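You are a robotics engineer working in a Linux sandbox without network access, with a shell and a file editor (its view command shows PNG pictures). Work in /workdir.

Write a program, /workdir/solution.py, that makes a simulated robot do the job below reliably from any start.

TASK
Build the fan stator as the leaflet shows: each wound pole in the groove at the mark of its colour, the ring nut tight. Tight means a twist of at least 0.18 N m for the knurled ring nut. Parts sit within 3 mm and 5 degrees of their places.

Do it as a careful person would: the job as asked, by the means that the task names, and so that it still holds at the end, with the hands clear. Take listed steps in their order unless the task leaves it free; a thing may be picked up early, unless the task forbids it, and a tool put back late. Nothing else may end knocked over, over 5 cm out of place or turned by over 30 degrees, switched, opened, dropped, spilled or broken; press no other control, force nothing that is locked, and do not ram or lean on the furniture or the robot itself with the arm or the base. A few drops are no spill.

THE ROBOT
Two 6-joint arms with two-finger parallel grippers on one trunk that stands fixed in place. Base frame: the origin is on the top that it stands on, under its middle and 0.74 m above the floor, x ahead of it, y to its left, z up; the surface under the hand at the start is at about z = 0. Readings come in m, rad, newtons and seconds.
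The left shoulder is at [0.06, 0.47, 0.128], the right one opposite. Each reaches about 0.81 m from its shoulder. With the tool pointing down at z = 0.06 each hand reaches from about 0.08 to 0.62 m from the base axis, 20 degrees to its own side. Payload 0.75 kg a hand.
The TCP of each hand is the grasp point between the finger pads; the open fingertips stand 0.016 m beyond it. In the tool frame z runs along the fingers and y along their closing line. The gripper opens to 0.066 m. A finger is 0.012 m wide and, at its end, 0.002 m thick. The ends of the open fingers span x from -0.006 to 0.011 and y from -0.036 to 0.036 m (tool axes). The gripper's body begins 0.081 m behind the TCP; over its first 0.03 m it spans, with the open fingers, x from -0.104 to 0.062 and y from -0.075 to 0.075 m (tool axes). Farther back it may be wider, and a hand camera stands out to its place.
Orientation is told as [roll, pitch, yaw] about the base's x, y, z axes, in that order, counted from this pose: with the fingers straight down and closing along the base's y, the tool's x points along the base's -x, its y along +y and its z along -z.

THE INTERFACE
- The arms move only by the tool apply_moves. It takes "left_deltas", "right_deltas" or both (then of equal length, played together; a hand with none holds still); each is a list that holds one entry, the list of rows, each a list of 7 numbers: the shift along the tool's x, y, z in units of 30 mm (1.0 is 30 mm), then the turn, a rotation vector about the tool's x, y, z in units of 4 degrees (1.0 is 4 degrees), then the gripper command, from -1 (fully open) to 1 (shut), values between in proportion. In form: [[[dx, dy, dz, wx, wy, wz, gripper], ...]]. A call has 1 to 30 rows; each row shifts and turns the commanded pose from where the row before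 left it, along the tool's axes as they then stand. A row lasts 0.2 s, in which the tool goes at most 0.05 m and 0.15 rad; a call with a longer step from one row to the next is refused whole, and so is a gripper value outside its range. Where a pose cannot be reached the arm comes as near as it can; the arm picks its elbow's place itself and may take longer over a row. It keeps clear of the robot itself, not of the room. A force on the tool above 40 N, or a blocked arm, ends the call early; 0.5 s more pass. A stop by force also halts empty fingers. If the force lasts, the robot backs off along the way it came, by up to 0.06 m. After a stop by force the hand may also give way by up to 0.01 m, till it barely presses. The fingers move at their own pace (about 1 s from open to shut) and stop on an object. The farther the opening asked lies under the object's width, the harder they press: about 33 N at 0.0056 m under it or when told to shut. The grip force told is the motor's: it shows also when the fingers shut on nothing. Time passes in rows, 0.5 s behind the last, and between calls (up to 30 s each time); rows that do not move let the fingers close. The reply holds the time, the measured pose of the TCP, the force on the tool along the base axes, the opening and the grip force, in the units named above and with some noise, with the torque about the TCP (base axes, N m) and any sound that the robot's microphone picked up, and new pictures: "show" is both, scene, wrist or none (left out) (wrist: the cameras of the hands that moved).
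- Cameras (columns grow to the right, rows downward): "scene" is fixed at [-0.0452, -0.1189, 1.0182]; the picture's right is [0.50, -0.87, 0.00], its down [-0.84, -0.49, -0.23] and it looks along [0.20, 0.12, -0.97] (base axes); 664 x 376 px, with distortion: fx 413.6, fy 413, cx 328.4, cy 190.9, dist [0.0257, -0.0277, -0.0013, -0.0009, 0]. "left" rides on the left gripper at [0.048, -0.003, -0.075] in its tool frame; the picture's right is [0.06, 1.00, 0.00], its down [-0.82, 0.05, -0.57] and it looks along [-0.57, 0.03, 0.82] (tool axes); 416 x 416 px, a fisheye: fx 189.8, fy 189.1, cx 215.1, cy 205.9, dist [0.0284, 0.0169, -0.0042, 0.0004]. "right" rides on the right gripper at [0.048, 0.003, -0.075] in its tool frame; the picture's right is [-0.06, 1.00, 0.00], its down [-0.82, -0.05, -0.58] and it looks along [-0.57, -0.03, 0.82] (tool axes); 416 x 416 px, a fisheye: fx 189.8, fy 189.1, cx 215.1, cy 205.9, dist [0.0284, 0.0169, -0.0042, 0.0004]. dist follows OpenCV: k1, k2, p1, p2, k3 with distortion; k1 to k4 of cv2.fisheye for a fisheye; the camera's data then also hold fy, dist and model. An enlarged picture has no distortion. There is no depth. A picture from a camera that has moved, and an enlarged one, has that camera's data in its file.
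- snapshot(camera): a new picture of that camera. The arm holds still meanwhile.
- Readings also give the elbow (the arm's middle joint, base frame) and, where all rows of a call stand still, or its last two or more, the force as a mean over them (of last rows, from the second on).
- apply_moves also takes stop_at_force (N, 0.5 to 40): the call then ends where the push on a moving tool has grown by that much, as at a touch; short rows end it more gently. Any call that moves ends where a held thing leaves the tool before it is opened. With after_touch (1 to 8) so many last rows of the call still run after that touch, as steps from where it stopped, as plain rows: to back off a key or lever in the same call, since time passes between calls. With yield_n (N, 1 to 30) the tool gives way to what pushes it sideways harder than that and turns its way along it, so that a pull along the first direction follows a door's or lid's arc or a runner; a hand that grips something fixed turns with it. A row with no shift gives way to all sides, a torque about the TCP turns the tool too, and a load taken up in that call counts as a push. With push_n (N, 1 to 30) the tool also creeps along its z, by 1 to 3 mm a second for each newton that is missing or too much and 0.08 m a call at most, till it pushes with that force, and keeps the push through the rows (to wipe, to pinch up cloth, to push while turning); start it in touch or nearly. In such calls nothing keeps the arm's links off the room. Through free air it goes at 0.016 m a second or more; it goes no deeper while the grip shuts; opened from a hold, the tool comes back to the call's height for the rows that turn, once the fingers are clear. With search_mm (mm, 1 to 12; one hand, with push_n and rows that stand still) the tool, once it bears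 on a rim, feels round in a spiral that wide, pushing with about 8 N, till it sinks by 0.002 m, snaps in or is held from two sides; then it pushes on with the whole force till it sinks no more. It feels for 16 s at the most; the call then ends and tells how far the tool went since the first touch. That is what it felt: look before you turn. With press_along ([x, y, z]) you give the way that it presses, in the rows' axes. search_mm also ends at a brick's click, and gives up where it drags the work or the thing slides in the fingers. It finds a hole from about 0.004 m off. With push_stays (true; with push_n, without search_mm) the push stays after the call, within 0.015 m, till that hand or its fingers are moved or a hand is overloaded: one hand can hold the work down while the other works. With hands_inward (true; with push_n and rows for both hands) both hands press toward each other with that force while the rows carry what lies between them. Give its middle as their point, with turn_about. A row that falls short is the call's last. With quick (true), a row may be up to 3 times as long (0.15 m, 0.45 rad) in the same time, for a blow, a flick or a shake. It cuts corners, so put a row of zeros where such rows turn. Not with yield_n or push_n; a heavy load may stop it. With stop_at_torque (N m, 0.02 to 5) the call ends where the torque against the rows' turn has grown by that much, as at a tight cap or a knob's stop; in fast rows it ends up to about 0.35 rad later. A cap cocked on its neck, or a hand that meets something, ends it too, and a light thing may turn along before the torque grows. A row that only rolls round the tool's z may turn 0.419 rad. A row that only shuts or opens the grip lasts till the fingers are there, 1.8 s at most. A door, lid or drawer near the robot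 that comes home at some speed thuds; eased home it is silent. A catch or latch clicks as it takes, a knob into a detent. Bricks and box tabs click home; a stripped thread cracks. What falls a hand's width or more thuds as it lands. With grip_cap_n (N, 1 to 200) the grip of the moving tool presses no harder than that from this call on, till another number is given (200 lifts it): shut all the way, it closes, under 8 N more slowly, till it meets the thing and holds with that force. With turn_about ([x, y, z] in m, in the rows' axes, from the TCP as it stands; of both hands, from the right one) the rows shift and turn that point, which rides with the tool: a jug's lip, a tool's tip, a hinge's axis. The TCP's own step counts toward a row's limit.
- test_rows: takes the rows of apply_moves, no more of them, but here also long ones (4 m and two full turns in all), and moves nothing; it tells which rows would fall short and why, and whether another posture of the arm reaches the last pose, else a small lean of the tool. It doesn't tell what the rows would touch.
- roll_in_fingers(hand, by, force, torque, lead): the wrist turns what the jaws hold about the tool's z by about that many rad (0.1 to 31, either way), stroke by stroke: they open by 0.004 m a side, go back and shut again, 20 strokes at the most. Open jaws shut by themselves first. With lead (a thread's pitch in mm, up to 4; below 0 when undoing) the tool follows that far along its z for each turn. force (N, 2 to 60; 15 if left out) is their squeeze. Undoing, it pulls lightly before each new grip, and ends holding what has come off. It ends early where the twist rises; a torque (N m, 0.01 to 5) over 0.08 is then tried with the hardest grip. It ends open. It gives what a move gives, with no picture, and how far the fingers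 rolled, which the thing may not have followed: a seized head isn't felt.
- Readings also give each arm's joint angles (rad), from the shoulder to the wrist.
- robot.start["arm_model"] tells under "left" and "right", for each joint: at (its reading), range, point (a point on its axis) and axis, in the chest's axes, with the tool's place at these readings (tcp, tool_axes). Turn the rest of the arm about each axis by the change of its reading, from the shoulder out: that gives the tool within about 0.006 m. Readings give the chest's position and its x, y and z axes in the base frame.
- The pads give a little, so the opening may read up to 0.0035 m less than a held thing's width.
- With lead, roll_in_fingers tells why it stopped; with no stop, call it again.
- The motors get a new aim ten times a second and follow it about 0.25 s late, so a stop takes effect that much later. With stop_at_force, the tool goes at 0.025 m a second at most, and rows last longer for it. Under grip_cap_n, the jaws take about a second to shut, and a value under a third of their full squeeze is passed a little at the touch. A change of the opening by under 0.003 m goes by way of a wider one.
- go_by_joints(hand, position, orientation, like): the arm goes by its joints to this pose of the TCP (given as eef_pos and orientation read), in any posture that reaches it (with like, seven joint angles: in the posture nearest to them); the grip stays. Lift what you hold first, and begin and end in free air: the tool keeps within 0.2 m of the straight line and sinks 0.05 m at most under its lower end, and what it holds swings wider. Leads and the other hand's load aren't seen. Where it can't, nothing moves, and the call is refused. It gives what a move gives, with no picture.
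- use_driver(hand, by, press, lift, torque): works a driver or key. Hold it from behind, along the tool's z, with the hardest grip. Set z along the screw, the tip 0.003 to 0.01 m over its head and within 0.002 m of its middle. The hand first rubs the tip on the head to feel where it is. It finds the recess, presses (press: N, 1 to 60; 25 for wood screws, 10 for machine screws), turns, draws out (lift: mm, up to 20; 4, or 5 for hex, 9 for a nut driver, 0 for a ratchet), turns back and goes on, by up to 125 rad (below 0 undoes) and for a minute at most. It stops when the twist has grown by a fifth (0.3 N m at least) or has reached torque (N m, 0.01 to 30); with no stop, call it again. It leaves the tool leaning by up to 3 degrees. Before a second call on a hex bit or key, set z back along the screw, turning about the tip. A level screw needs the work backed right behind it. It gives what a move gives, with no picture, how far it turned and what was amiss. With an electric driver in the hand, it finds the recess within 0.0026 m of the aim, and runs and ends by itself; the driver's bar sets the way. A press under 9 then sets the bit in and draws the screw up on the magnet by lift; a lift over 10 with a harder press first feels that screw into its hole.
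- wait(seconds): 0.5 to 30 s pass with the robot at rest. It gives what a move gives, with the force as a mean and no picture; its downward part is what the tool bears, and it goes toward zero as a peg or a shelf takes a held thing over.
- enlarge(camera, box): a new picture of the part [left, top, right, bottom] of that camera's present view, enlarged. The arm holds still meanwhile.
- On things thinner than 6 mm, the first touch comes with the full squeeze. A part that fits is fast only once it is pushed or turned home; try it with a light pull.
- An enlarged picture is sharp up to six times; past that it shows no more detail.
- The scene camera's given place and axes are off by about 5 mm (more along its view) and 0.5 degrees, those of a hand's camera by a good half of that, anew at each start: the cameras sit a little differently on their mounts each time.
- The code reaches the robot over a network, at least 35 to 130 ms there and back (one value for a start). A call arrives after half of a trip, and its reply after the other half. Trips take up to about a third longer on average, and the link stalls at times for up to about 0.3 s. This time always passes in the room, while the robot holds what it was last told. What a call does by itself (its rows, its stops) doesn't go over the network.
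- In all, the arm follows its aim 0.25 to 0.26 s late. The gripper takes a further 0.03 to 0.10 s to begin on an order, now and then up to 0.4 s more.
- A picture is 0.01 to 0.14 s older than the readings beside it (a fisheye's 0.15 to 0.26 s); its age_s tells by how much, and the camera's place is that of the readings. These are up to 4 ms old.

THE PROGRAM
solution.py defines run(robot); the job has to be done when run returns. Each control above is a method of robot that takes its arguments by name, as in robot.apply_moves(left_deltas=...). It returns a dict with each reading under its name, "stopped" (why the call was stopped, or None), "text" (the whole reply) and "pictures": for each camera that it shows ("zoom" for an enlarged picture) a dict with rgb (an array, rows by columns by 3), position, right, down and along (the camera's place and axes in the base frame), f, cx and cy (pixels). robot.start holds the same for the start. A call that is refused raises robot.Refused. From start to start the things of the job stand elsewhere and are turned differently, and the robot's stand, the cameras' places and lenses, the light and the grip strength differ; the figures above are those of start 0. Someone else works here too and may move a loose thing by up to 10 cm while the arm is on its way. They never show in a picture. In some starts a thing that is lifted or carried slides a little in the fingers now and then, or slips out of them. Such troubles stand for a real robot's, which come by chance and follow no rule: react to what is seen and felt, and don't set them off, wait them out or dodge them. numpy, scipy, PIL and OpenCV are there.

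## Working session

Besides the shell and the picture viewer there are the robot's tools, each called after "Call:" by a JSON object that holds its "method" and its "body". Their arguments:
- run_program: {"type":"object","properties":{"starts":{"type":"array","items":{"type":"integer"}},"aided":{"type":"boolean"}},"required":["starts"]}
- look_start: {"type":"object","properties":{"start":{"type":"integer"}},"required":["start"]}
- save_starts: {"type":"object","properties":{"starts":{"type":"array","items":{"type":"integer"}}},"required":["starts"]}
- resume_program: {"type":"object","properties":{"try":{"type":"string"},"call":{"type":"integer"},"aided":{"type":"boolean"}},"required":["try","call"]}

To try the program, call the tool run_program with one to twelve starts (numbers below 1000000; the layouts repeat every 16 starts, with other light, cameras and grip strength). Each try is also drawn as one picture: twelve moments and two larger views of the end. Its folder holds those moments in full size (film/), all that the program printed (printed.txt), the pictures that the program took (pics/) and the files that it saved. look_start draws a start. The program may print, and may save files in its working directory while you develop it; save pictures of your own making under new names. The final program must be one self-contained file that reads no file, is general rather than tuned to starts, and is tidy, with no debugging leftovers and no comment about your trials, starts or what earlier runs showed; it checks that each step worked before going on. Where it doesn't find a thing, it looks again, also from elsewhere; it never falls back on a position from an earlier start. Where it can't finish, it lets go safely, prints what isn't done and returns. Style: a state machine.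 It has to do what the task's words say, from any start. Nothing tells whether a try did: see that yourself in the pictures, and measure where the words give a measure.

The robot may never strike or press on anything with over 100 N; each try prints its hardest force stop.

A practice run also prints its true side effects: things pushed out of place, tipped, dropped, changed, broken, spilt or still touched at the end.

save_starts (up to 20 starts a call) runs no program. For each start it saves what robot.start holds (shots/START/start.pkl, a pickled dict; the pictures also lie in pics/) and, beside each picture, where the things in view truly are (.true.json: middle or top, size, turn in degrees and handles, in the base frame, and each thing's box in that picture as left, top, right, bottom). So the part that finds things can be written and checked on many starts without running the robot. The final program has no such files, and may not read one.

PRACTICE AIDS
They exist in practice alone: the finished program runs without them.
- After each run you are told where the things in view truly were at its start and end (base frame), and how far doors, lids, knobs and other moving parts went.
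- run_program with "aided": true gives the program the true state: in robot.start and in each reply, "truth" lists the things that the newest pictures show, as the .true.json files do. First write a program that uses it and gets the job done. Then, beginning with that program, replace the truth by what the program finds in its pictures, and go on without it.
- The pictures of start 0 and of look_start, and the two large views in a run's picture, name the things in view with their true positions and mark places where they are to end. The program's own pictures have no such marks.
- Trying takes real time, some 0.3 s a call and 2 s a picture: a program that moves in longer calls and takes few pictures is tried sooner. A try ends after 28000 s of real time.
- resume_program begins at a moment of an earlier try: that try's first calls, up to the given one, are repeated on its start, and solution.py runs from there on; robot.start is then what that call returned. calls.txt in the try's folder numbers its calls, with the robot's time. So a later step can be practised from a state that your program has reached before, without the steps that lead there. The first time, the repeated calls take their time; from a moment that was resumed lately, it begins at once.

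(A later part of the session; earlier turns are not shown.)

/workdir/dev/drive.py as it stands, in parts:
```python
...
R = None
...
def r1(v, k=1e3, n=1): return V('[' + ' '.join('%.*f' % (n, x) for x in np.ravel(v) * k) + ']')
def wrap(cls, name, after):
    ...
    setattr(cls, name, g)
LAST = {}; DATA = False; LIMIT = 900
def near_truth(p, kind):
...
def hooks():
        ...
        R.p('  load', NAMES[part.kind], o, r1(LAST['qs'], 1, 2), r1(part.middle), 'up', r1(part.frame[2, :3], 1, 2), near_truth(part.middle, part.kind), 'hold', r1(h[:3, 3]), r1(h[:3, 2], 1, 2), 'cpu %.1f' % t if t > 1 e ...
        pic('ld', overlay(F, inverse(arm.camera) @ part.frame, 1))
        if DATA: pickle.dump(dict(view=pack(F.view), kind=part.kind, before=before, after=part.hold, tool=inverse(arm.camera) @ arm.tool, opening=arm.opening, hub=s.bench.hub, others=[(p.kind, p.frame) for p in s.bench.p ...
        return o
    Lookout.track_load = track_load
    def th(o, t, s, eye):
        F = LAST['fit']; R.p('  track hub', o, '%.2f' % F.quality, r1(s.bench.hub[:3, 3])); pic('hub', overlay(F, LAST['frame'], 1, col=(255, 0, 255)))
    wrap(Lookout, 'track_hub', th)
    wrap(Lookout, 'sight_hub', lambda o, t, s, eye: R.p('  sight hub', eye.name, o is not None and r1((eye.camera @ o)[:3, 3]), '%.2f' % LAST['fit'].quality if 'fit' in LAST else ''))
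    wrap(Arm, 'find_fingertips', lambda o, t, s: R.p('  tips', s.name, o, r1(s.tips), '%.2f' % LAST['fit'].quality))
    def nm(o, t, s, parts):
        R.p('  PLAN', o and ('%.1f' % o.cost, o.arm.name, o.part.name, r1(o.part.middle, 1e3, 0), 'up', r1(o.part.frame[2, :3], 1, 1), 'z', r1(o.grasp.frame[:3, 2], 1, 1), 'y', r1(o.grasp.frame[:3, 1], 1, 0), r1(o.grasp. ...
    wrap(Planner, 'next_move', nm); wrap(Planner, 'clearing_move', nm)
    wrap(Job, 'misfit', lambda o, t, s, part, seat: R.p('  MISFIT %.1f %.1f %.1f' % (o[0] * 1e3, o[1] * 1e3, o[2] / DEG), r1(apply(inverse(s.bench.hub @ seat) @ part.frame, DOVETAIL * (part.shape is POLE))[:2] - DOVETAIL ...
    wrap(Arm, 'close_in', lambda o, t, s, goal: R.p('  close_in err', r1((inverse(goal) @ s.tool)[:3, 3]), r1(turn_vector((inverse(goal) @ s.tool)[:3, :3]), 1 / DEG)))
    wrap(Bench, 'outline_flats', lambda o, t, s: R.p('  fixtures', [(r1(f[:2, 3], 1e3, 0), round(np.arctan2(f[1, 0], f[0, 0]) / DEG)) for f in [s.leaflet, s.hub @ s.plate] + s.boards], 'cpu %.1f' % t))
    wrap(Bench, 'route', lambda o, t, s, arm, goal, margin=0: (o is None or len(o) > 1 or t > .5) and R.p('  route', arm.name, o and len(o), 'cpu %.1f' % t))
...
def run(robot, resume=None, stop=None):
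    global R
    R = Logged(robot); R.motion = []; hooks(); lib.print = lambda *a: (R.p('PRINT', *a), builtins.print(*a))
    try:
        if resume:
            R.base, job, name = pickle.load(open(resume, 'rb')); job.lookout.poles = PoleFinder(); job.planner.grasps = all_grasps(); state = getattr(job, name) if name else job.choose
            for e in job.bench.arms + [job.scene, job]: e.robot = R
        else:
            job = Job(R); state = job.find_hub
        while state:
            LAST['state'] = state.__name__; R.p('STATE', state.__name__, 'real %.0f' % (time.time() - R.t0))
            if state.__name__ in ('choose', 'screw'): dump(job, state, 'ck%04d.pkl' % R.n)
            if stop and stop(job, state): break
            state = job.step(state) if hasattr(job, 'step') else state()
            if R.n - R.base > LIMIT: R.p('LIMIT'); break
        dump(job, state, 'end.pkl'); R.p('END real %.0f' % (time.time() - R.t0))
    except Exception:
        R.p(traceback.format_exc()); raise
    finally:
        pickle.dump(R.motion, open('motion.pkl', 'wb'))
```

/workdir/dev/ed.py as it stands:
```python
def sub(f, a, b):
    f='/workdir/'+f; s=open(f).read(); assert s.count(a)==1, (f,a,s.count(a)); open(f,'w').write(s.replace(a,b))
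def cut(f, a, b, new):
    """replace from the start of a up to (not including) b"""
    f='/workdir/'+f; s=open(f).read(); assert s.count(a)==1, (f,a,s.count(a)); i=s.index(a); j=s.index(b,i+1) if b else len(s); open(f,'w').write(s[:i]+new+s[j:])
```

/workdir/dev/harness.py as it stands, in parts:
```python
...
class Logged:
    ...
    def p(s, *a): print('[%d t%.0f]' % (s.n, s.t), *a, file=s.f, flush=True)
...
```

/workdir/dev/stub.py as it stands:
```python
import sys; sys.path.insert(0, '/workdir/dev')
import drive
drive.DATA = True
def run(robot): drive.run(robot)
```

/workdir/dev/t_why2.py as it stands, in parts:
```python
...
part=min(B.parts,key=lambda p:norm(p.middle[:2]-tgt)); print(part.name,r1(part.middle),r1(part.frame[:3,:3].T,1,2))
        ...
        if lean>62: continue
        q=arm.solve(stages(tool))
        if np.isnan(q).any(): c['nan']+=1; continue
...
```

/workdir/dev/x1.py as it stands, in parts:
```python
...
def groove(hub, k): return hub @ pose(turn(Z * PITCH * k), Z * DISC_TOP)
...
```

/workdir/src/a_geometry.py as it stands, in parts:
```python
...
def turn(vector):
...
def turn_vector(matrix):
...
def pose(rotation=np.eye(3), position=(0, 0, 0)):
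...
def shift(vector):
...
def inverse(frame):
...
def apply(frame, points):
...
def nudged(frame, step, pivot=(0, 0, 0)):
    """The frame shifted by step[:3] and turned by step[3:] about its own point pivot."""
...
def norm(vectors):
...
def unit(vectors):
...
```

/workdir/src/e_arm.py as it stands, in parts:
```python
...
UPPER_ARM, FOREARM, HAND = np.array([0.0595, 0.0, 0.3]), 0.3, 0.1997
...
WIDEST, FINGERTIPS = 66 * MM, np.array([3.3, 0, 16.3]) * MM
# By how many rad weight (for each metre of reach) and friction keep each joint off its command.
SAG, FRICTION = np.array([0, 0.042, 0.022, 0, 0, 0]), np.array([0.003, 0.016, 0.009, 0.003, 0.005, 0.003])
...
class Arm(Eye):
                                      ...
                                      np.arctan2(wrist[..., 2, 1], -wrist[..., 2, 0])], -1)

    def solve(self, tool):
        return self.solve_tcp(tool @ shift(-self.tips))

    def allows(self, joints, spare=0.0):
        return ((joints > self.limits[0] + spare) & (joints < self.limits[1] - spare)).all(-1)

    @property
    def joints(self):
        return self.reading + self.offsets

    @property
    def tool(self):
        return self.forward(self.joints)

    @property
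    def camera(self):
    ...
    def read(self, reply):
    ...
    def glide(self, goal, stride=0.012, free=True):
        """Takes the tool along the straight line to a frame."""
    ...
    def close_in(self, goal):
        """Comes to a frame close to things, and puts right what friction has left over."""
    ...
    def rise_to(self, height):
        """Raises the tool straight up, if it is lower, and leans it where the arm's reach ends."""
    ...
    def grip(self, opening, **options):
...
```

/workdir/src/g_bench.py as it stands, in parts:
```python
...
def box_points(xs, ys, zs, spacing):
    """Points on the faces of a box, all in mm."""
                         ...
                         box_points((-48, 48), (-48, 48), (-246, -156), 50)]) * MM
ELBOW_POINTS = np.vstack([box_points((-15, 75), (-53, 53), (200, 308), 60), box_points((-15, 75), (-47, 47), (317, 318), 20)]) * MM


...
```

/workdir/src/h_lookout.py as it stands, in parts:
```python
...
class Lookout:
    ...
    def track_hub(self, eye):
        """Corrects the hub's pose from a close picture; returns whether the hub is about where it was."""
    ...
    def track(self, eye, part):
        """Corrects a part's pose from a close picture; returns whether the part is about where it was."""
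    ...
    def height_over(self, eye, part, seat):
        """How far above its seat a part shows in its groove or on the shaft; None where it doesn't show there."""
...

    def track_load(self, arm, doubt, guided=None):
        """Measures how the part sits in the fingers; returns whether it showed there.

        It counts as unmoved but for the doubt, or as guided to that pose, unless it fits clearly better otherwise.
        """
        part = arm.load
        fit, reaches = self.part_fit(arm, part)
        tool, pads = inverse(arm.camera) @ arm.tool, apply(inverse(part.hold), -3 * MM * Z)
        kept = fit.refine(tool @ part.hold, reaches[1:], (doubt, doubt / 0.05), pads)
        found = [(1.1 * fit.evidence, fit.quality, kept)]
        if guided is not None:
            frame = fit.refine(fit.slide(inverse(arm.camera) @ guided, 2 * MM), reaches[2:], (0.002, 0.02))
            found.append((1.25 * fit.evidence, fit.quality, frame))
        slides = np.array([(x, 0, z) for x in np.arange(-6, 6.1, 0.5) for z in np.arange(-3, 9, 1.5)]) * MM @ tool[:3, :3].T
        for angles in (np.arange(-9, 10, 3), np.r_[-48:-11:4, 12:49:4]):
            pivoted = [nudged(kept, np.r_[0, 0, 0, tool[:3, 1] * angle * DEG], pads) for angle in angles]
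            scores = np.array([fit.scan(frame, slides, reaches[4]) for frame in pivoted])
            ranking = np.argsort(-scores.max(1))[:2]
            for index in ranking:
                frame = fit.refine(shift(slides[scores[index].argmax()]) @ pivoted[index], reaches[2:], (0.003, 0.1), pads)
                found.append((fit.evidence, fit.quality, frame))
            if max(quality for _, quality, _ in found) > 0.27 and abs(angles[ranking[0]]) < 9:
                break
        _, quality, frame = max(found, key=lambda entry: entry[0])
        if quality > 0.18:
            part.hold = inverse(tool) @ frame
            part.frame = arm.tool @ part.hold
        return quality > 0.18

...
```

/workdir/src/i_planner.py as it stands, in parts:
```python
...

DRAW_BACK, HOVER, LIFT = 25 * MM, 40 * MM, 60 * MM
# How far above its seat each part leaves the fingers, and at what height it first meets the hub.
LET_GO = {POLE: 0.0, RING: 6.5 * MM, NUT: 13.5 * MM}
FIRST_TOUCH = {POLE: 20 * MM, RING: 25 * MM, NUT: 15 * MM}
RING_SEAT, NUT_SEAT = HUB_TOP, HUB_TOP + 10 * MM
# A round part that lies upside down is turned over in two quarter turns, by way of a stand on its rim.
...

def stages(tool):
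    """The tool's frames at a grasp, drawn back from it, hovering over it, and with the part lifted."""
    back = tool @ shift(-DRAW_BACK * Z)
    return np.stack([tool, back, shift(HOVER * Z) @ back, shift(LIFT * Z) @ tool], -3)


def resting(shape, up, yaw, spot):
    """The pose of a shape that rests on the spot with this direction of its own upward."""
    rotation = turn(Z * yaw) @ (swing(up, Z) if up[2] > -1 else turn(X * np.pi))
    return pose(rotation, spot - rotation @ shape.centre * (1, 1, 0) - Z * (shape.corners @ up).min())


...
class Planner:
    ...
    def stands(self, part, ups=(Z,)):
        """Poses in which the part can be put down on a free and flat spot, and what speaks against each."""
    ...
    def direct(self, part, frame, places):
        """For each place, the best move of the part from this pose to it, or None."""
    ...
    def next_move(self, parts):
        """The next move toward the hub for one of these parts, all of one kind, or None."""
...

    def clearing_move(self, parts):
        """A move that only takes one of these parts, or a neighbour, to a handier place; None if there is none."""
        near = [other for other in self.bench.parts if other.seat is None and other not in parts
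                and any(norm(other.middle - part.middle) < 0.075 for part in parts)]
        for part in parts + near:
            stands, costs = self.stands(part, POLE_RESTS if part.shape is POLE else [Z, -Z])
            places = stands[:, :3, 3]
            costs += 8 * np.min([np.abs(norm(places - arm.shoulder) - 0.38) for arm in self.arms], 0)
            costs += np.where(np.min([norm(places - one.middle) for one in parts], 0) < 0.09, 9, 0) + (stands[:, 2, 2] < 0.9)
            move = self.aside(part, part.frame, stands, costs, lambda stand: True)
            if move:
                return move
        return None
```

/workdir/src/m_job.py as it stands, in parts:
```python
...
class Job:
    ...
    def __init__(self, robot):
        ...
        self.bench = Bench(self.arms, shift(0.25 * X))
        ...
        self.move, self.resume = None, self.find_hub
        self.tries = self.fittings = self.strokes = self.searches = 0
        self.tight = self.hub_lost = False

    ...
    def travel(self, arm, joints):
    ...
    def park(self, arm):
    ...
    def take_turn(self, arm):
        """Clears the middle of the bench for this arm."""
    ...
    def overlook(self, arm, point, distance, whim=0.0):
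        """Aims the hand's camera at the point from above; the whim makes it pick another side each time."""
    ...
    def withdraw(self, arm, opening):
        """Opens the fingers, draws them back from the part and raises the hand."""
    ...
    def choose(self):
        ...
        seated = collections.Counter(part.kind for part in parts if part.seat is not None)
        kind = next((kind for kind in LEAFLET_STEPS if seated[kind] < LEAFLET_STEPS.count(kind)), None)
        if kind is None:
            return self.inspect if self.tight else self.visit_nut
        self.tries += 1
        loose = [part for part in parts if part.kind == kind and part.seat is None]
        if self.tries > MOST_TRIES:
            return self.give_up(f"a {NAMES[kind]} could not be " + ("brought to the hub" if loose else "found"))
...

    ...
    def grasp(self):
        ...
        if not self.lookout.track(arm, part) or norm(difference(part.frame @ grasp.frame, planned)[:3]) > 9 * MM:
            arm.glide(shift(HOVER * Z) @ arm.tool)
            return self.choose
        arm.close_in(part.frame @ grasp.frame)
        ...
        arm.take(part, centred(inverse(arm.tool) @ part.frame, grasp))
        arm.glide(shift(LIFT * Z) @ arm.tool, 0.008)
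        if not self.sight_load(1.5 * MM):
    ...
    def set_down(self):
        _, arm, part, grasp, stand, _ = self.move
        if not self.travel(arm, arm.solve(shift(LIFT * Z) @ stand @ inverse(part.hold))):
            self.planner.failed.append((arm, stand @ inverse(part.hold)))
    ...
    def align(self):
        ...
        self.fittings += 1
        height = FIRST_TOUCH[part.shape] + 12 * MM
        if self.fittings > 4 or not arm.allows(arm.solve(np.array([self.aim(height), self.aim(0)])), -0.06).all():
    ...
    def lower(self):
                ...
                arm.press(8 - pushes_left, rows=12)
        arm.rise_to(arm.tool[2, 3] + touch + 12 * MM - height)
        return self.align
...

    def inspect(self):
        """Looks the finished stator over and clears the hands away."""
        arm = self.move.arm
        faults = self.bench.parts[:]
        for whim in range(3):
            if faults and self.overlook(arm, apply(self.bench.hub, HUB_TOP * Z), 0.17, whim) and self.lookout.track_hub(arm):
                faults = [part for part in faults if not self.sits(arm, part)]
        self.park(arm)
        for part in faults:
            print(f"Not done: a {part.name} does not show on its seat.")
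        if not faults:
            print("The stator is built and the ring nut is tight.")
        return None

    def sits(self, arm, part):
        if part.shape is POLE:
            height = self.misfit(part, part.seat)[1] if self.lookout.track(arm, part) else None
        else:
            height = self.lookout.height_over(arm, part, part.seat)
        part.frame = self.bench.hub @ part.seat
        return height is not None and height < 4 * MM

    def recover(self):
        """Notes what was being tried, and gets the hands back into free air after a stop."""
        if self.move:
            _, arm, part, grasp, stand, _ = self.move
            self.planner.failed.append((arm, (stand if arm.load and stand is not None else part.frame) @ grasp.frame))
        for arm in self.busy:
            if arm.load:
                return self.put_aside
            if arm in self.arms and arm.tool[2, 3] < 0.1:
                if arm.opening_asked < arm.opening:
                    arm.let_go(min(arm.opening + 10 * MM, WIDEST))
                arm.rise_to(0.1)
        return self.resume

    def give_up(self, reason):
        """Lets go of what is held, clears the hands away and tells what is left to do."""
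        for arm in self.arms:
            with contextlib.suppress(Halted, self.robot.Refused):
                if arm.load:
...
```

```bash
cd /workdir && python - <<'E'
import sys,re; sys.path.insert(0,'dev')
from ed import *
sub('src/g_bench.py','ELBOW_POINTS = np.vstack([box_points((-15, 75), (-53, 53), (200, 308), 60), box_points((-15, 75), (-47, 47), (317, 318), 20)]) * MM',
'''ELBOW_POINTS = np.vstack([box_points((-15, 75), (-53, 53), (200, 308), 60),
                          [(x, y, 317) for x in range(-15, 76, 18) for y in (-47, 47)]]) * MM''')
cut('src/i_planner.py','def stages(tool):','def resting(','')
sub('src/i_planner.py','''DRAW_BACK, HOVER, LIFT = 25 * MM, 40 * MM, 60 * MM
''','')
sub('src/e_arm.py','''# By how many rad weight''','''DRAW_BACK, HOVER, LIFT = 25 * MM, 40 * MM, 60 * MM
# By how many rad weight''')
sub('src/e_arm.py','''    @property
    def joints(self):''','''    def stages(self, tool):
        """The tool's frames at a grasp, drawn back from it, hovering over it, and with the part lifted.

        Near the arm's foot the raised tool leans, so that the wrist moves out and the elbow doesn't swing back.
        """
        back = tool @ shift(-DRAW_BACK * Z)
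        frames = np.stack([tool, back, shift(HOVER * Z) @ back, shift(LIFT * Z) @ tool], -3)
        wrist = (tool[..., :3, 3] - (HAND + self.tips[2]) * tool[..., :3, 2] - self.shoulder) * (1, 1, 0)
        lean = np.cross(Z, unit(wrist)) * np.clip((0.26 - norm(wrist)) / HAND, 0, 0.4)[..., None]
        leaning = Rotation.from_rotvec(lean).as_matrix() if lean.size else np.eye(3)
        frames[..., 2:, :3, :3] = (leaning @ tool[..., :3, :3])[..., None, :, :]
        return frames

    @property
    def joints(self):''')
for f in ('src/i_planner.py','src/m_job.py'):
    s=open(f).read(); s=re.sub(r'(?<![\w.])stages\(', 'arm.stages(', s); open(f,'w').write(s)
sub('src/m_job.py','''            arm.glide(shift(HOVER * Z) @ arm.tool)
            return self.choose''','''            arm.glide(arm.stages(planned)[2])
            return self.choose''')
sub('src/m_job.py','arm.glide(shift(LIFT * Z) @ arm.tool, 0.008)','arm.glide(arm.stages(arm.tool)[3], 0.008)')
sub('src/m_job.py','arm.solve(shift(LIFT * Z) @ stand @ inverse(part.hold))','arm.solve(arm.stages(stand @ inverse(part.hold))[3])')
sub('dev/t_why2.py','stages(tool)','arm.stages(tool)')
E
cd dev; python t_plan2.py 032_start7/ck0332 029_start9/ck0252
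```

```text
032_start7/ck0332 blue pole [277 354 25] ('0.4', 'left', 'blue pole', [277 354 25], 'up', [0.4 0.1 0.9], 'z', [-0.3 0.0 -1.0], 'y', [0 1 0], [46 0 34], 'w 12 op 26', 'seat') 0.1
032_start7/ck0332 yellow pole [167 328 12] ('2.3', 'left', 'yellow pole', [167 328 12], 'up', [0.3 1.0 0.0], 'z', [-0.7 -0.7 0.0], 'y', [0 -0 -1], [44 -2 22], 'w 45 op 59', ('stand', [222 165 20], [0.3 1.0 0.0])) 3.4
029_start9/ck0252 yellow pole [228 175 27] ('3.0', 'left', 'yellow pole', [228 175 27], 'up', [-0.9 0.1 0.5], 'z', [0.7 0.0 -0.7], 'y', [0 1 0], [33 0 12], 'w 18 op 32', ('stand', [275 241 31], [0.0 0.0 1.0])) 3.4
029_start9/ck0252 blue pole [107 -120 13] ('3.5', 'right', 'blue pole', [107 -120 13], 'up', [0.3 0.9 0.1], 'z', [-0.0 -0.7 -0.7], 'y', [-1 0 0], [47 -2 38], 'w 14 op 28', ('stand', [100 -59 23], [0.0 0.0 1.0])) 1.5
Counter({14: 192, 45: 192, 38: 192, 12: 184, 18: 88})
```

```bash
cd /workdir && python - <<'E'
import sys,re; sys.path.insert(0,'dev')
from ed import *
cut('src/i_planner.py','    def clearing_move(self, parts):','            stands, costs = self.stands(part, POLE_RESTS if part.shape is POLE else [Z, -Z])','''    def hinders(self, other, parts):
        """Whether there would be a move for one of the parts if the other were not there."""
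        self.bench.parts.remove(other)
        move = self.next_move(parts)
        self.bench.parts.append(other)
        return move is not None

    def clearing_move(self, parts):
        """A move that only takes a neighbour, or one of these parts, to a handier place; None if there is none."""
        gaps = {other: min(norm(other.middle - part.middle) for part in parts)
                for other in self.bench.parts if other.seat is None and other not in parts}
        near = sorted((other for other in gaps if gaps[other] < 0.17), key=gaps.get)
        in_the_way = [other for other in near[:4] if self.hinders(other, parts)]
        for part in in_the_way + parts + [other for other in near if gaps[other] < 0.075]:
''')
sub('src/i_planner.py','< 0.09, 9, 0)','< 0.14, 9, 0)')
# align higher
sub('src/i_planner.py','''RING_SEAT, NUT_SEAT''','''# At this height a part is lined up; a pole then clears the bobbins of its neighbours.
LINE_UP = {POLE: 38 * MM, RING: 37 * MM, NUT: 27 * MM}
RING_SEAT, NUT_SEAT''')
sub('src/m_job.py','height = FIRST_TOUCH[part.shape] + 12 * MM','height = LINE_UP[part.shape]')
sub('src/m_job.py','arm.rise_to(arm.tool[2, 3] + touch + 12 * MM - height)','arm.rise_to(arm.tool[2, 3] + LINE_UP[part.shape] - height)')
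sub('src/m_job.py','''        kind = next((kind for kind in LEAFLET_STEPS if seated[kind] < LEAFLET_STEPS.count(kind)), None)
        if kind is None:
            return self.inspect if self.tight else self.visit_nut
''','''        kind = next((kind for kind in LEAFLET_STEPS if seated[kind] < LEAFLET_STEPS.count(kind)), None)
        if kind is None:
            return self.inspect if self.tight else self.visit_nut
        if kind == COPPER and not self.inspections:
            return self.inspect
''')
sub('src/m_job.py','self.tries = self.fittings = self.strokes = self.searches = 0','self.tries = self.fittings = self.strokes = self.searches = self.inspections = 0')
cut('src/m_job.py','    def inspect(self):','    def recover(self):','''    def inspect(self):
        """Looks over all that is on the hub, before the ring goes on and at the end."""
        arm, fitted = self.move.arm, [part for part in self.bench.parts if part.seat is not None]
        self.inspections += 1
        misfits = {}
        for whim in range(3):
            unseen = [part for part in fitted if part not in misfits]
            if unseen and self.overlook(arm, apply(self.bench.hub, HUB_TOP * Z), 0.17, whim) and self.lookout.track_hub(arm):
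                misfits.update(self.lookout.seatings(arm, unseen))
        twists = {part: twist for part, (height, twist) in misfits.items() if part.shape is POLE and height < 4 * MM}
        for part, twist in twists.items():
            if abs(twist) > 2.5 * DEG and self.inspections < 9:
                move = self.planner.direct(part, part.frame, [[part.seat]])[0]
                if move:
                    untwist = nudged(np.eye(4), np.r_[0, 0, 0, -twist * Z], DOVETAIL)
                    self.move = move._replace(grasp=move.grasp._replace(frame=untwist @ move.grasp.frame))
                    return self.straighten
        if not self.tight:
            for part in misfits.keys() - twists.keys():
                part.seat = None
            return self.choose
        faults = [part for part in fitted if part not in misfits or misfits[part][0] > 4 * MM or abs(misfits[part][1]) > 5 * DEG]
        self.park(arm)
        for part in faults:
            print(f"Not done: a {part.name} does not show square on its seat.")
        if not faults:
            print("The stator is built and the ring nut is tight.")
        return None

    def straighten(self):
        """Squares a pole that is twisted in its groove, by closing the fingers on it where it should be."""
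        _, arm, part, grasp, _, _ = self.move
        self.take_turn(arm)
        arm.opening_asked = grasp.opening
        if self.travel(arm, arm.solve(arm.stages(part.frame @ grasp.frame)[2])) and self.lookout.track(arm, part):
            arm.glide(arm.stages(part.frame @ grasp.frame)[1])
            if self.lookout.track(arm, part):
                arm.close_in(part.frame @ grasp.frame)
                arm.grip(0, grip_cap_n=20)
            self.withdraw(arm, grasp.opening)
        return self.inspect

''')
sub('src/h_lookout.py','''    def track_load(self''','''    def seatings(self, eye, parts):
        """For each of these fitted parts that shows, its height over its seat and its twist in the groove.

        The twist counts from that of most poles, since they hide the marks that tell how the hub is turned.
        """
        found = {}
        for part in parts:
            if part.shape is not POLE:
                height = self.height_over(eye, part, part.seat)
                if height is not None:
                    found[part] = height, 0.0
            elif self.track(eye, part):
                frame = inverse(self.bench.hub @ part.seat) @ part.frame
                found[part] = apply(frame, POLE.centre)[2] - POLE.centre[2], turn_vector(frame[:3, :3])[2]
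        twists = [twist for part, (_, twist) in found.items() if part.shape is POLE]
        common = np.median(twists) if len(twists) > 4 else 0.0
        self.bench.hub = self.bench.hub @ pose(turn(Z * common))
        return {part: (height, twist - common * (part.shape is POLE)) for part, (height, twist) in found.items()}

    def track_load(self''')
sub('dev/drive.py','''    wrap(Lookout, 'sight_hub',''','''    wrap(Lookout, 'seatings', lambda o, t, s, eye, parts: R.p('  SEATINGS', [(NAMES[p.kind][:3], r1(h), r1(a, 1 / DEG)) for p, (h, a) in o.items()], 'true', [t['yaw'] for t in getattr(R, 'last_truth', []) if 'wound' in t['name']]))
    wrap(Lookout, 'sight_hub',''')
E
ls runs/032_start6/ck* runs/032_start4/ck* | tr '\n' ' '; grep -n "PLAN" runs/032_start6/log.txt | tail -3 | cut -c1-100;  grep -n "PLAN" runs/032_start4/log.txt | tail -3 | cut -c1-100
```

```text
runs/032_start4/ck0069.pkl runs/032_start4/ck0108.pkl runs/032_start4/ck0112.pkl runs/032_start4/ck0136.pkl runs/032_start4/ck0174.pkl runs/032_start4/ck0177.pkl runs/032_start4/ck0181.pkl runs/032_start4/ck0201.pkl runs/032_start4/ck0232.pkl runs/032_start4/ck0266.pkl runs/032_start4/ck0297.pkl runs/032_start4/ck0323.pkl runs/032_start4/ck0327.pkl runs/032_start4/ck0358.pkl runs/032_start4/ck0416.pkl runs/032_start4/ck0469.pkl runs/032_start4/ck0500.pkl runs/032_start4/ck0533.pkl runs/032_start4/ck0562.pkl runs/032_start4/ck0569.pkl runs/032_start4/ck0578.pkl runs/032_start4/ck0586.pkl runs/032_start4/ck0595.pkl runs/032_start4/ck0602.pkl runs/032_start4/ck0611.pkl runs/032_start6/ck0075.pkl runs/032_start6/ck0109.pkl runs/032_start6/ck0137.pkl runs/032_start6/ck0169.pkl runs/032_start6/ck0217.pkl runs/032_start6/ck0252.pkl runs/032_start6/ck0283.pkl runs/032_start6/ck0314.pkl runs/032_start6/ck0355.pkl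 runs/032_start6/ck0363.pkl runs/032_start6/ck0368.pkl runs/032_start6/ck0393.pkl runs/032_start6/ck0425.pkl runs/032_start6/ck0460.pkl runs/032_start6/ck0466.pkl runs/032_start6/ck0474.pkl runs/032_start6/ck0478.pkl runs/032_start6/ck0483.pkl runs/032_start6/ck0491.pkl runs/032_start6/ck0499.pkl runs/032_start6/ck0506.pkl runs/032_start6/ck0521.pkl runs/032_start6/ck0529.pkl 367:[368 t523]   PLAN ('0.9', 'right', 'blue pole', [237 -195 30], 'up', [-0.0 -0.0 1.0], 'z', [-0.3
396:[393 t558]   PLAN ('1.5', 'right', 'connection ring', [319 -149 13], 'up', [-0.0 -0.0 1.0], 'z',
429:[425 t607]   PLAN ('0.4', 'right', 'ring nut', [356 -256 17], 'up', [-0.0 -0.0 1.0], 'z', [0.0 0
465:[469 t692]   PLAN ('0.7', 'right', 'blue pole', [101 63 21], 'up', [-0.0 0.0 1.0], 'z', [0.0 0.0
499:[500 t736]   PLAN ('1.5', 'right', 'connection ring', [320 -166 9], 'up', [0.0 -0.0 1.0], 'z', [
535:[533 t772]   PLAN ('0.6', 'right', 'ring nut', [302 -311 16], 'up', [-0.0 0.0 1.0], 'z', [0.0 0.
```

```bash
cd /workdir && python - <<'E'
import sys,re; sys.path.insert(0,'dev')
from ed import *
sub('src/m_job.py','''            for part in misfits.keys() - twists.keys():
                part.seat = None
''','''            for part in fitted:
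                if part not in twists and len(twists) > 5:
                    part.seat = None
''')
sub('dev/drive.py','''            for e in job.bench.arms + [job.scene, job]: e.robot = R
        else:''','''            for e in job.bench.arms + [job.scene, job]: e.robot = R
            for k, v in FRESH.items(): vars(job).setdefault(k, v)
        else:''')
sub('dev/drive.py','LAST = {}; DATA','FRESH = dict(inspections=0)\nLAST = {}; DATA')
E
cat > dev/res.sh <<'E'
#!/bin/bash
# usage: res.sh 032_start6 393 'stop expr'
cat > /workdir/solution.py <<X
import sys; sys.path.insert(0, '/workdir/dev')
import drive
drive.DATA = True
def run(robot): drive.run(robot, resume='/workdir/runs/$1/ck$(printf %04d $2).pkl', stop=lambda job, state: ${3:-False})
X
E
chmod +x dev/res.sh; dev/res.sh 032_start6 393 "state.__name__ == 'approach'"; cat solution.py
```

```text
import sys; sys.path.insert(0, '/workdir/dev')
import drive
drive.DATA = True
def run(robot): drive.run(robot, resume='/workdir/runs/032_start6/ck0393.pkl', stop=lambda job, state: state.__name__ == 'approach')
```

Call:
{"method": "resume_program", "body": {"try": "032_start6", "call": 393, "aided": true}}

```text
start 6: the program ran to its end; ended at 596 s after 34 calls; force stops 0; side effects: none; picture: runs/034_start6/film.png
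truly, at the start (base frame, m): red wound pole middle [0.348, 0.205, 0.031], turned 26.0 degrees; yellow wound pole middle [0.231, 0.294, 0.031], turned 125.0 degrees; blue wound pole middle [0.276, -0.26, 0.031], turned 74.0 degrees; red wound pole middle [0.161, 0.085, 0.023], turned -86.0 degrees; yellow wound pole middle [0.163, -0.271, 0.023], turned -85.0 degrees; blue wound pole middle [0.406, 0.267, 0.023], turned 24.0 degrees; red wound pole middle [0.215, -0.138, 0.031], turned 171.0 degrees; yellow wound pole middle [0.292, 0.109, 0.031], turned -51.0 degrees; blue wound pole middle [0.231, 0.205, 0.031], turned -179.0 degrees; connection ring middle [0.317, -0.149, 0.013], turned -144.0 degrees; knurled ring nut middle [0.355, -0.255, 0.015], turned 41.0 degrees; stator hub stand middle [0.27, -0.01, 0.034], turned -90.0 degrees; stator leaflet middle [0.5, -0.01, 0.133], turned -90.0 degrees; ring board middle [0.281, -0.222, 0.004], turned -75.0 degrees; pole board middle [0.27, 0.205, 0.004], turned -90.0 degrees
truly, at the end (base frame, m): red wound pole middle [0.29, 0.024, 0.041], turned 60.0 degrees; yellow wound pole middle [0.307, -0.024, 0.041], turned -20.0 degrees; blue wound pole middle [0.263, -0.049, 0.041], turned -100.0 degrees; red wound pole middle [0.23, -0.01, 0.041], turned -180.0 degrees; yellow wound pole middle [0.263, 0.029, 0.041], turned 100.0 degrees; blue wound pole middle [0.239, 0.016, 0.041], turned 140.0 degrees; red wound pole middle [0.29, -0.044, 0.041], turned -60.0 degrees; yellow wound pole middle [0.24, -0.036, 0.041], turned -140.0 degrees; blue wound pole middle [0.307, 0.003, 0.041], turned 20.0 degrees; connection ring middle [0.317, -0.149, 0.013], turned -144.0 degrees; knurled ring nut middle [0.355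, -0.255, 0.015], turned 41.0 degrees; stator hub stand middle [0.27, -0.01, 0.034], turned -90.0 degrees; stator leaflet middle [0.5, -0.01, 0.133], turned -90.0 degrees; pole board middle [0.27, 0.205, 0.004], turned -90.0 degrees; ring board middle [0.281, -0.222, 0.004], turned -75.0 degrees; flux tin middle [0.59, -0.59, 0.018], turned -78.0 degrees
```

```bash
cd /workdir && grep -v "  track [ryb]" runs/034_start6/log.txt | cut -c1-330; grep "  track [ryb]" runs/034_start6/log.txt | awk '{print $7}' | tr '\n' ' '; cp dev/stub.py solution.py
```

```text
[393 t559] STATE choose real 3
[393 t559] STATE inspect real 3
[395 t563]   track hub True 0.76 [274.6 -9.9 -0.1]
[404 t563]   SEATINGS [('yel', [-1.3], [-0.0]), ('red', [-0.5], [-5.6]), ('yel', [-0.1], [0.2]), ('yel', [0.1], [-0.2]), ('blu', [-0.7], [0.3]), ('blu', [-0.9], [0.0]), ('red', [-0.5], [-0.2]), ('red', [-1.1], [0.5]), ('blu', [-0.4], [0.2])] true [55.0, -20.0, -100.0, -180.0, 100.0, 140.0, -60.0, -140.0, 20.0]
[404 t563] STATE straighten real 18
[405 t571]   route left 2 cpu 0.1
[412 t584]   close_in err [0.7 -0.6 1.1] [0.0 0.1 -0.0]
[413 t586]   play left {'grip_cap_n': 20} [] tool [297.5 29.9 50.9] op 0.0115 T -0.03
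[416 t591] STATE inspect real 35
[418 t592]   track hub True 0.85 [274.7 -8.5 0.0]
[427 t592]   SEATINGS [('yel', [1.3], [-0.3]), ('red', [0.1], [-0.6]), ('yel', [0.3], [0.2]), ('yel', [0.4], [-0.4]), ('blu', [-0.0], [0.3]), ('blu', [0.1], [0.0]), ('red', [-0.7], [-0.3]), ('red', [-0.2], [0.4]), ('blu', [-0.3], [0.0])] true [60.0, -20.0, -100.0, -180.0, 100.0, 140.0, -60.0, -140.0, 20.0]
[427 t592] STATE choose real 50
[427 t592]   PLAN ('1.6', 'right', 'connection ring', [319 -149 13], 'up', [-0.0 -0.0 1.0], 'z', [0.0 0.0 -1.0], 'y', [0 -1 0], [0 0 3], 'op 66', 'seat') cpu 0.4
[427 t592] STATE approach real 51
[427 t592] END real 51
0.42 0.37 0.55 0.46 0.42 0.43 0.48 0.45 0.48 0.64 0.55 0.50 0.52 0.44 0.48 0.50 0.42 0.43 0.49 0.46 
```

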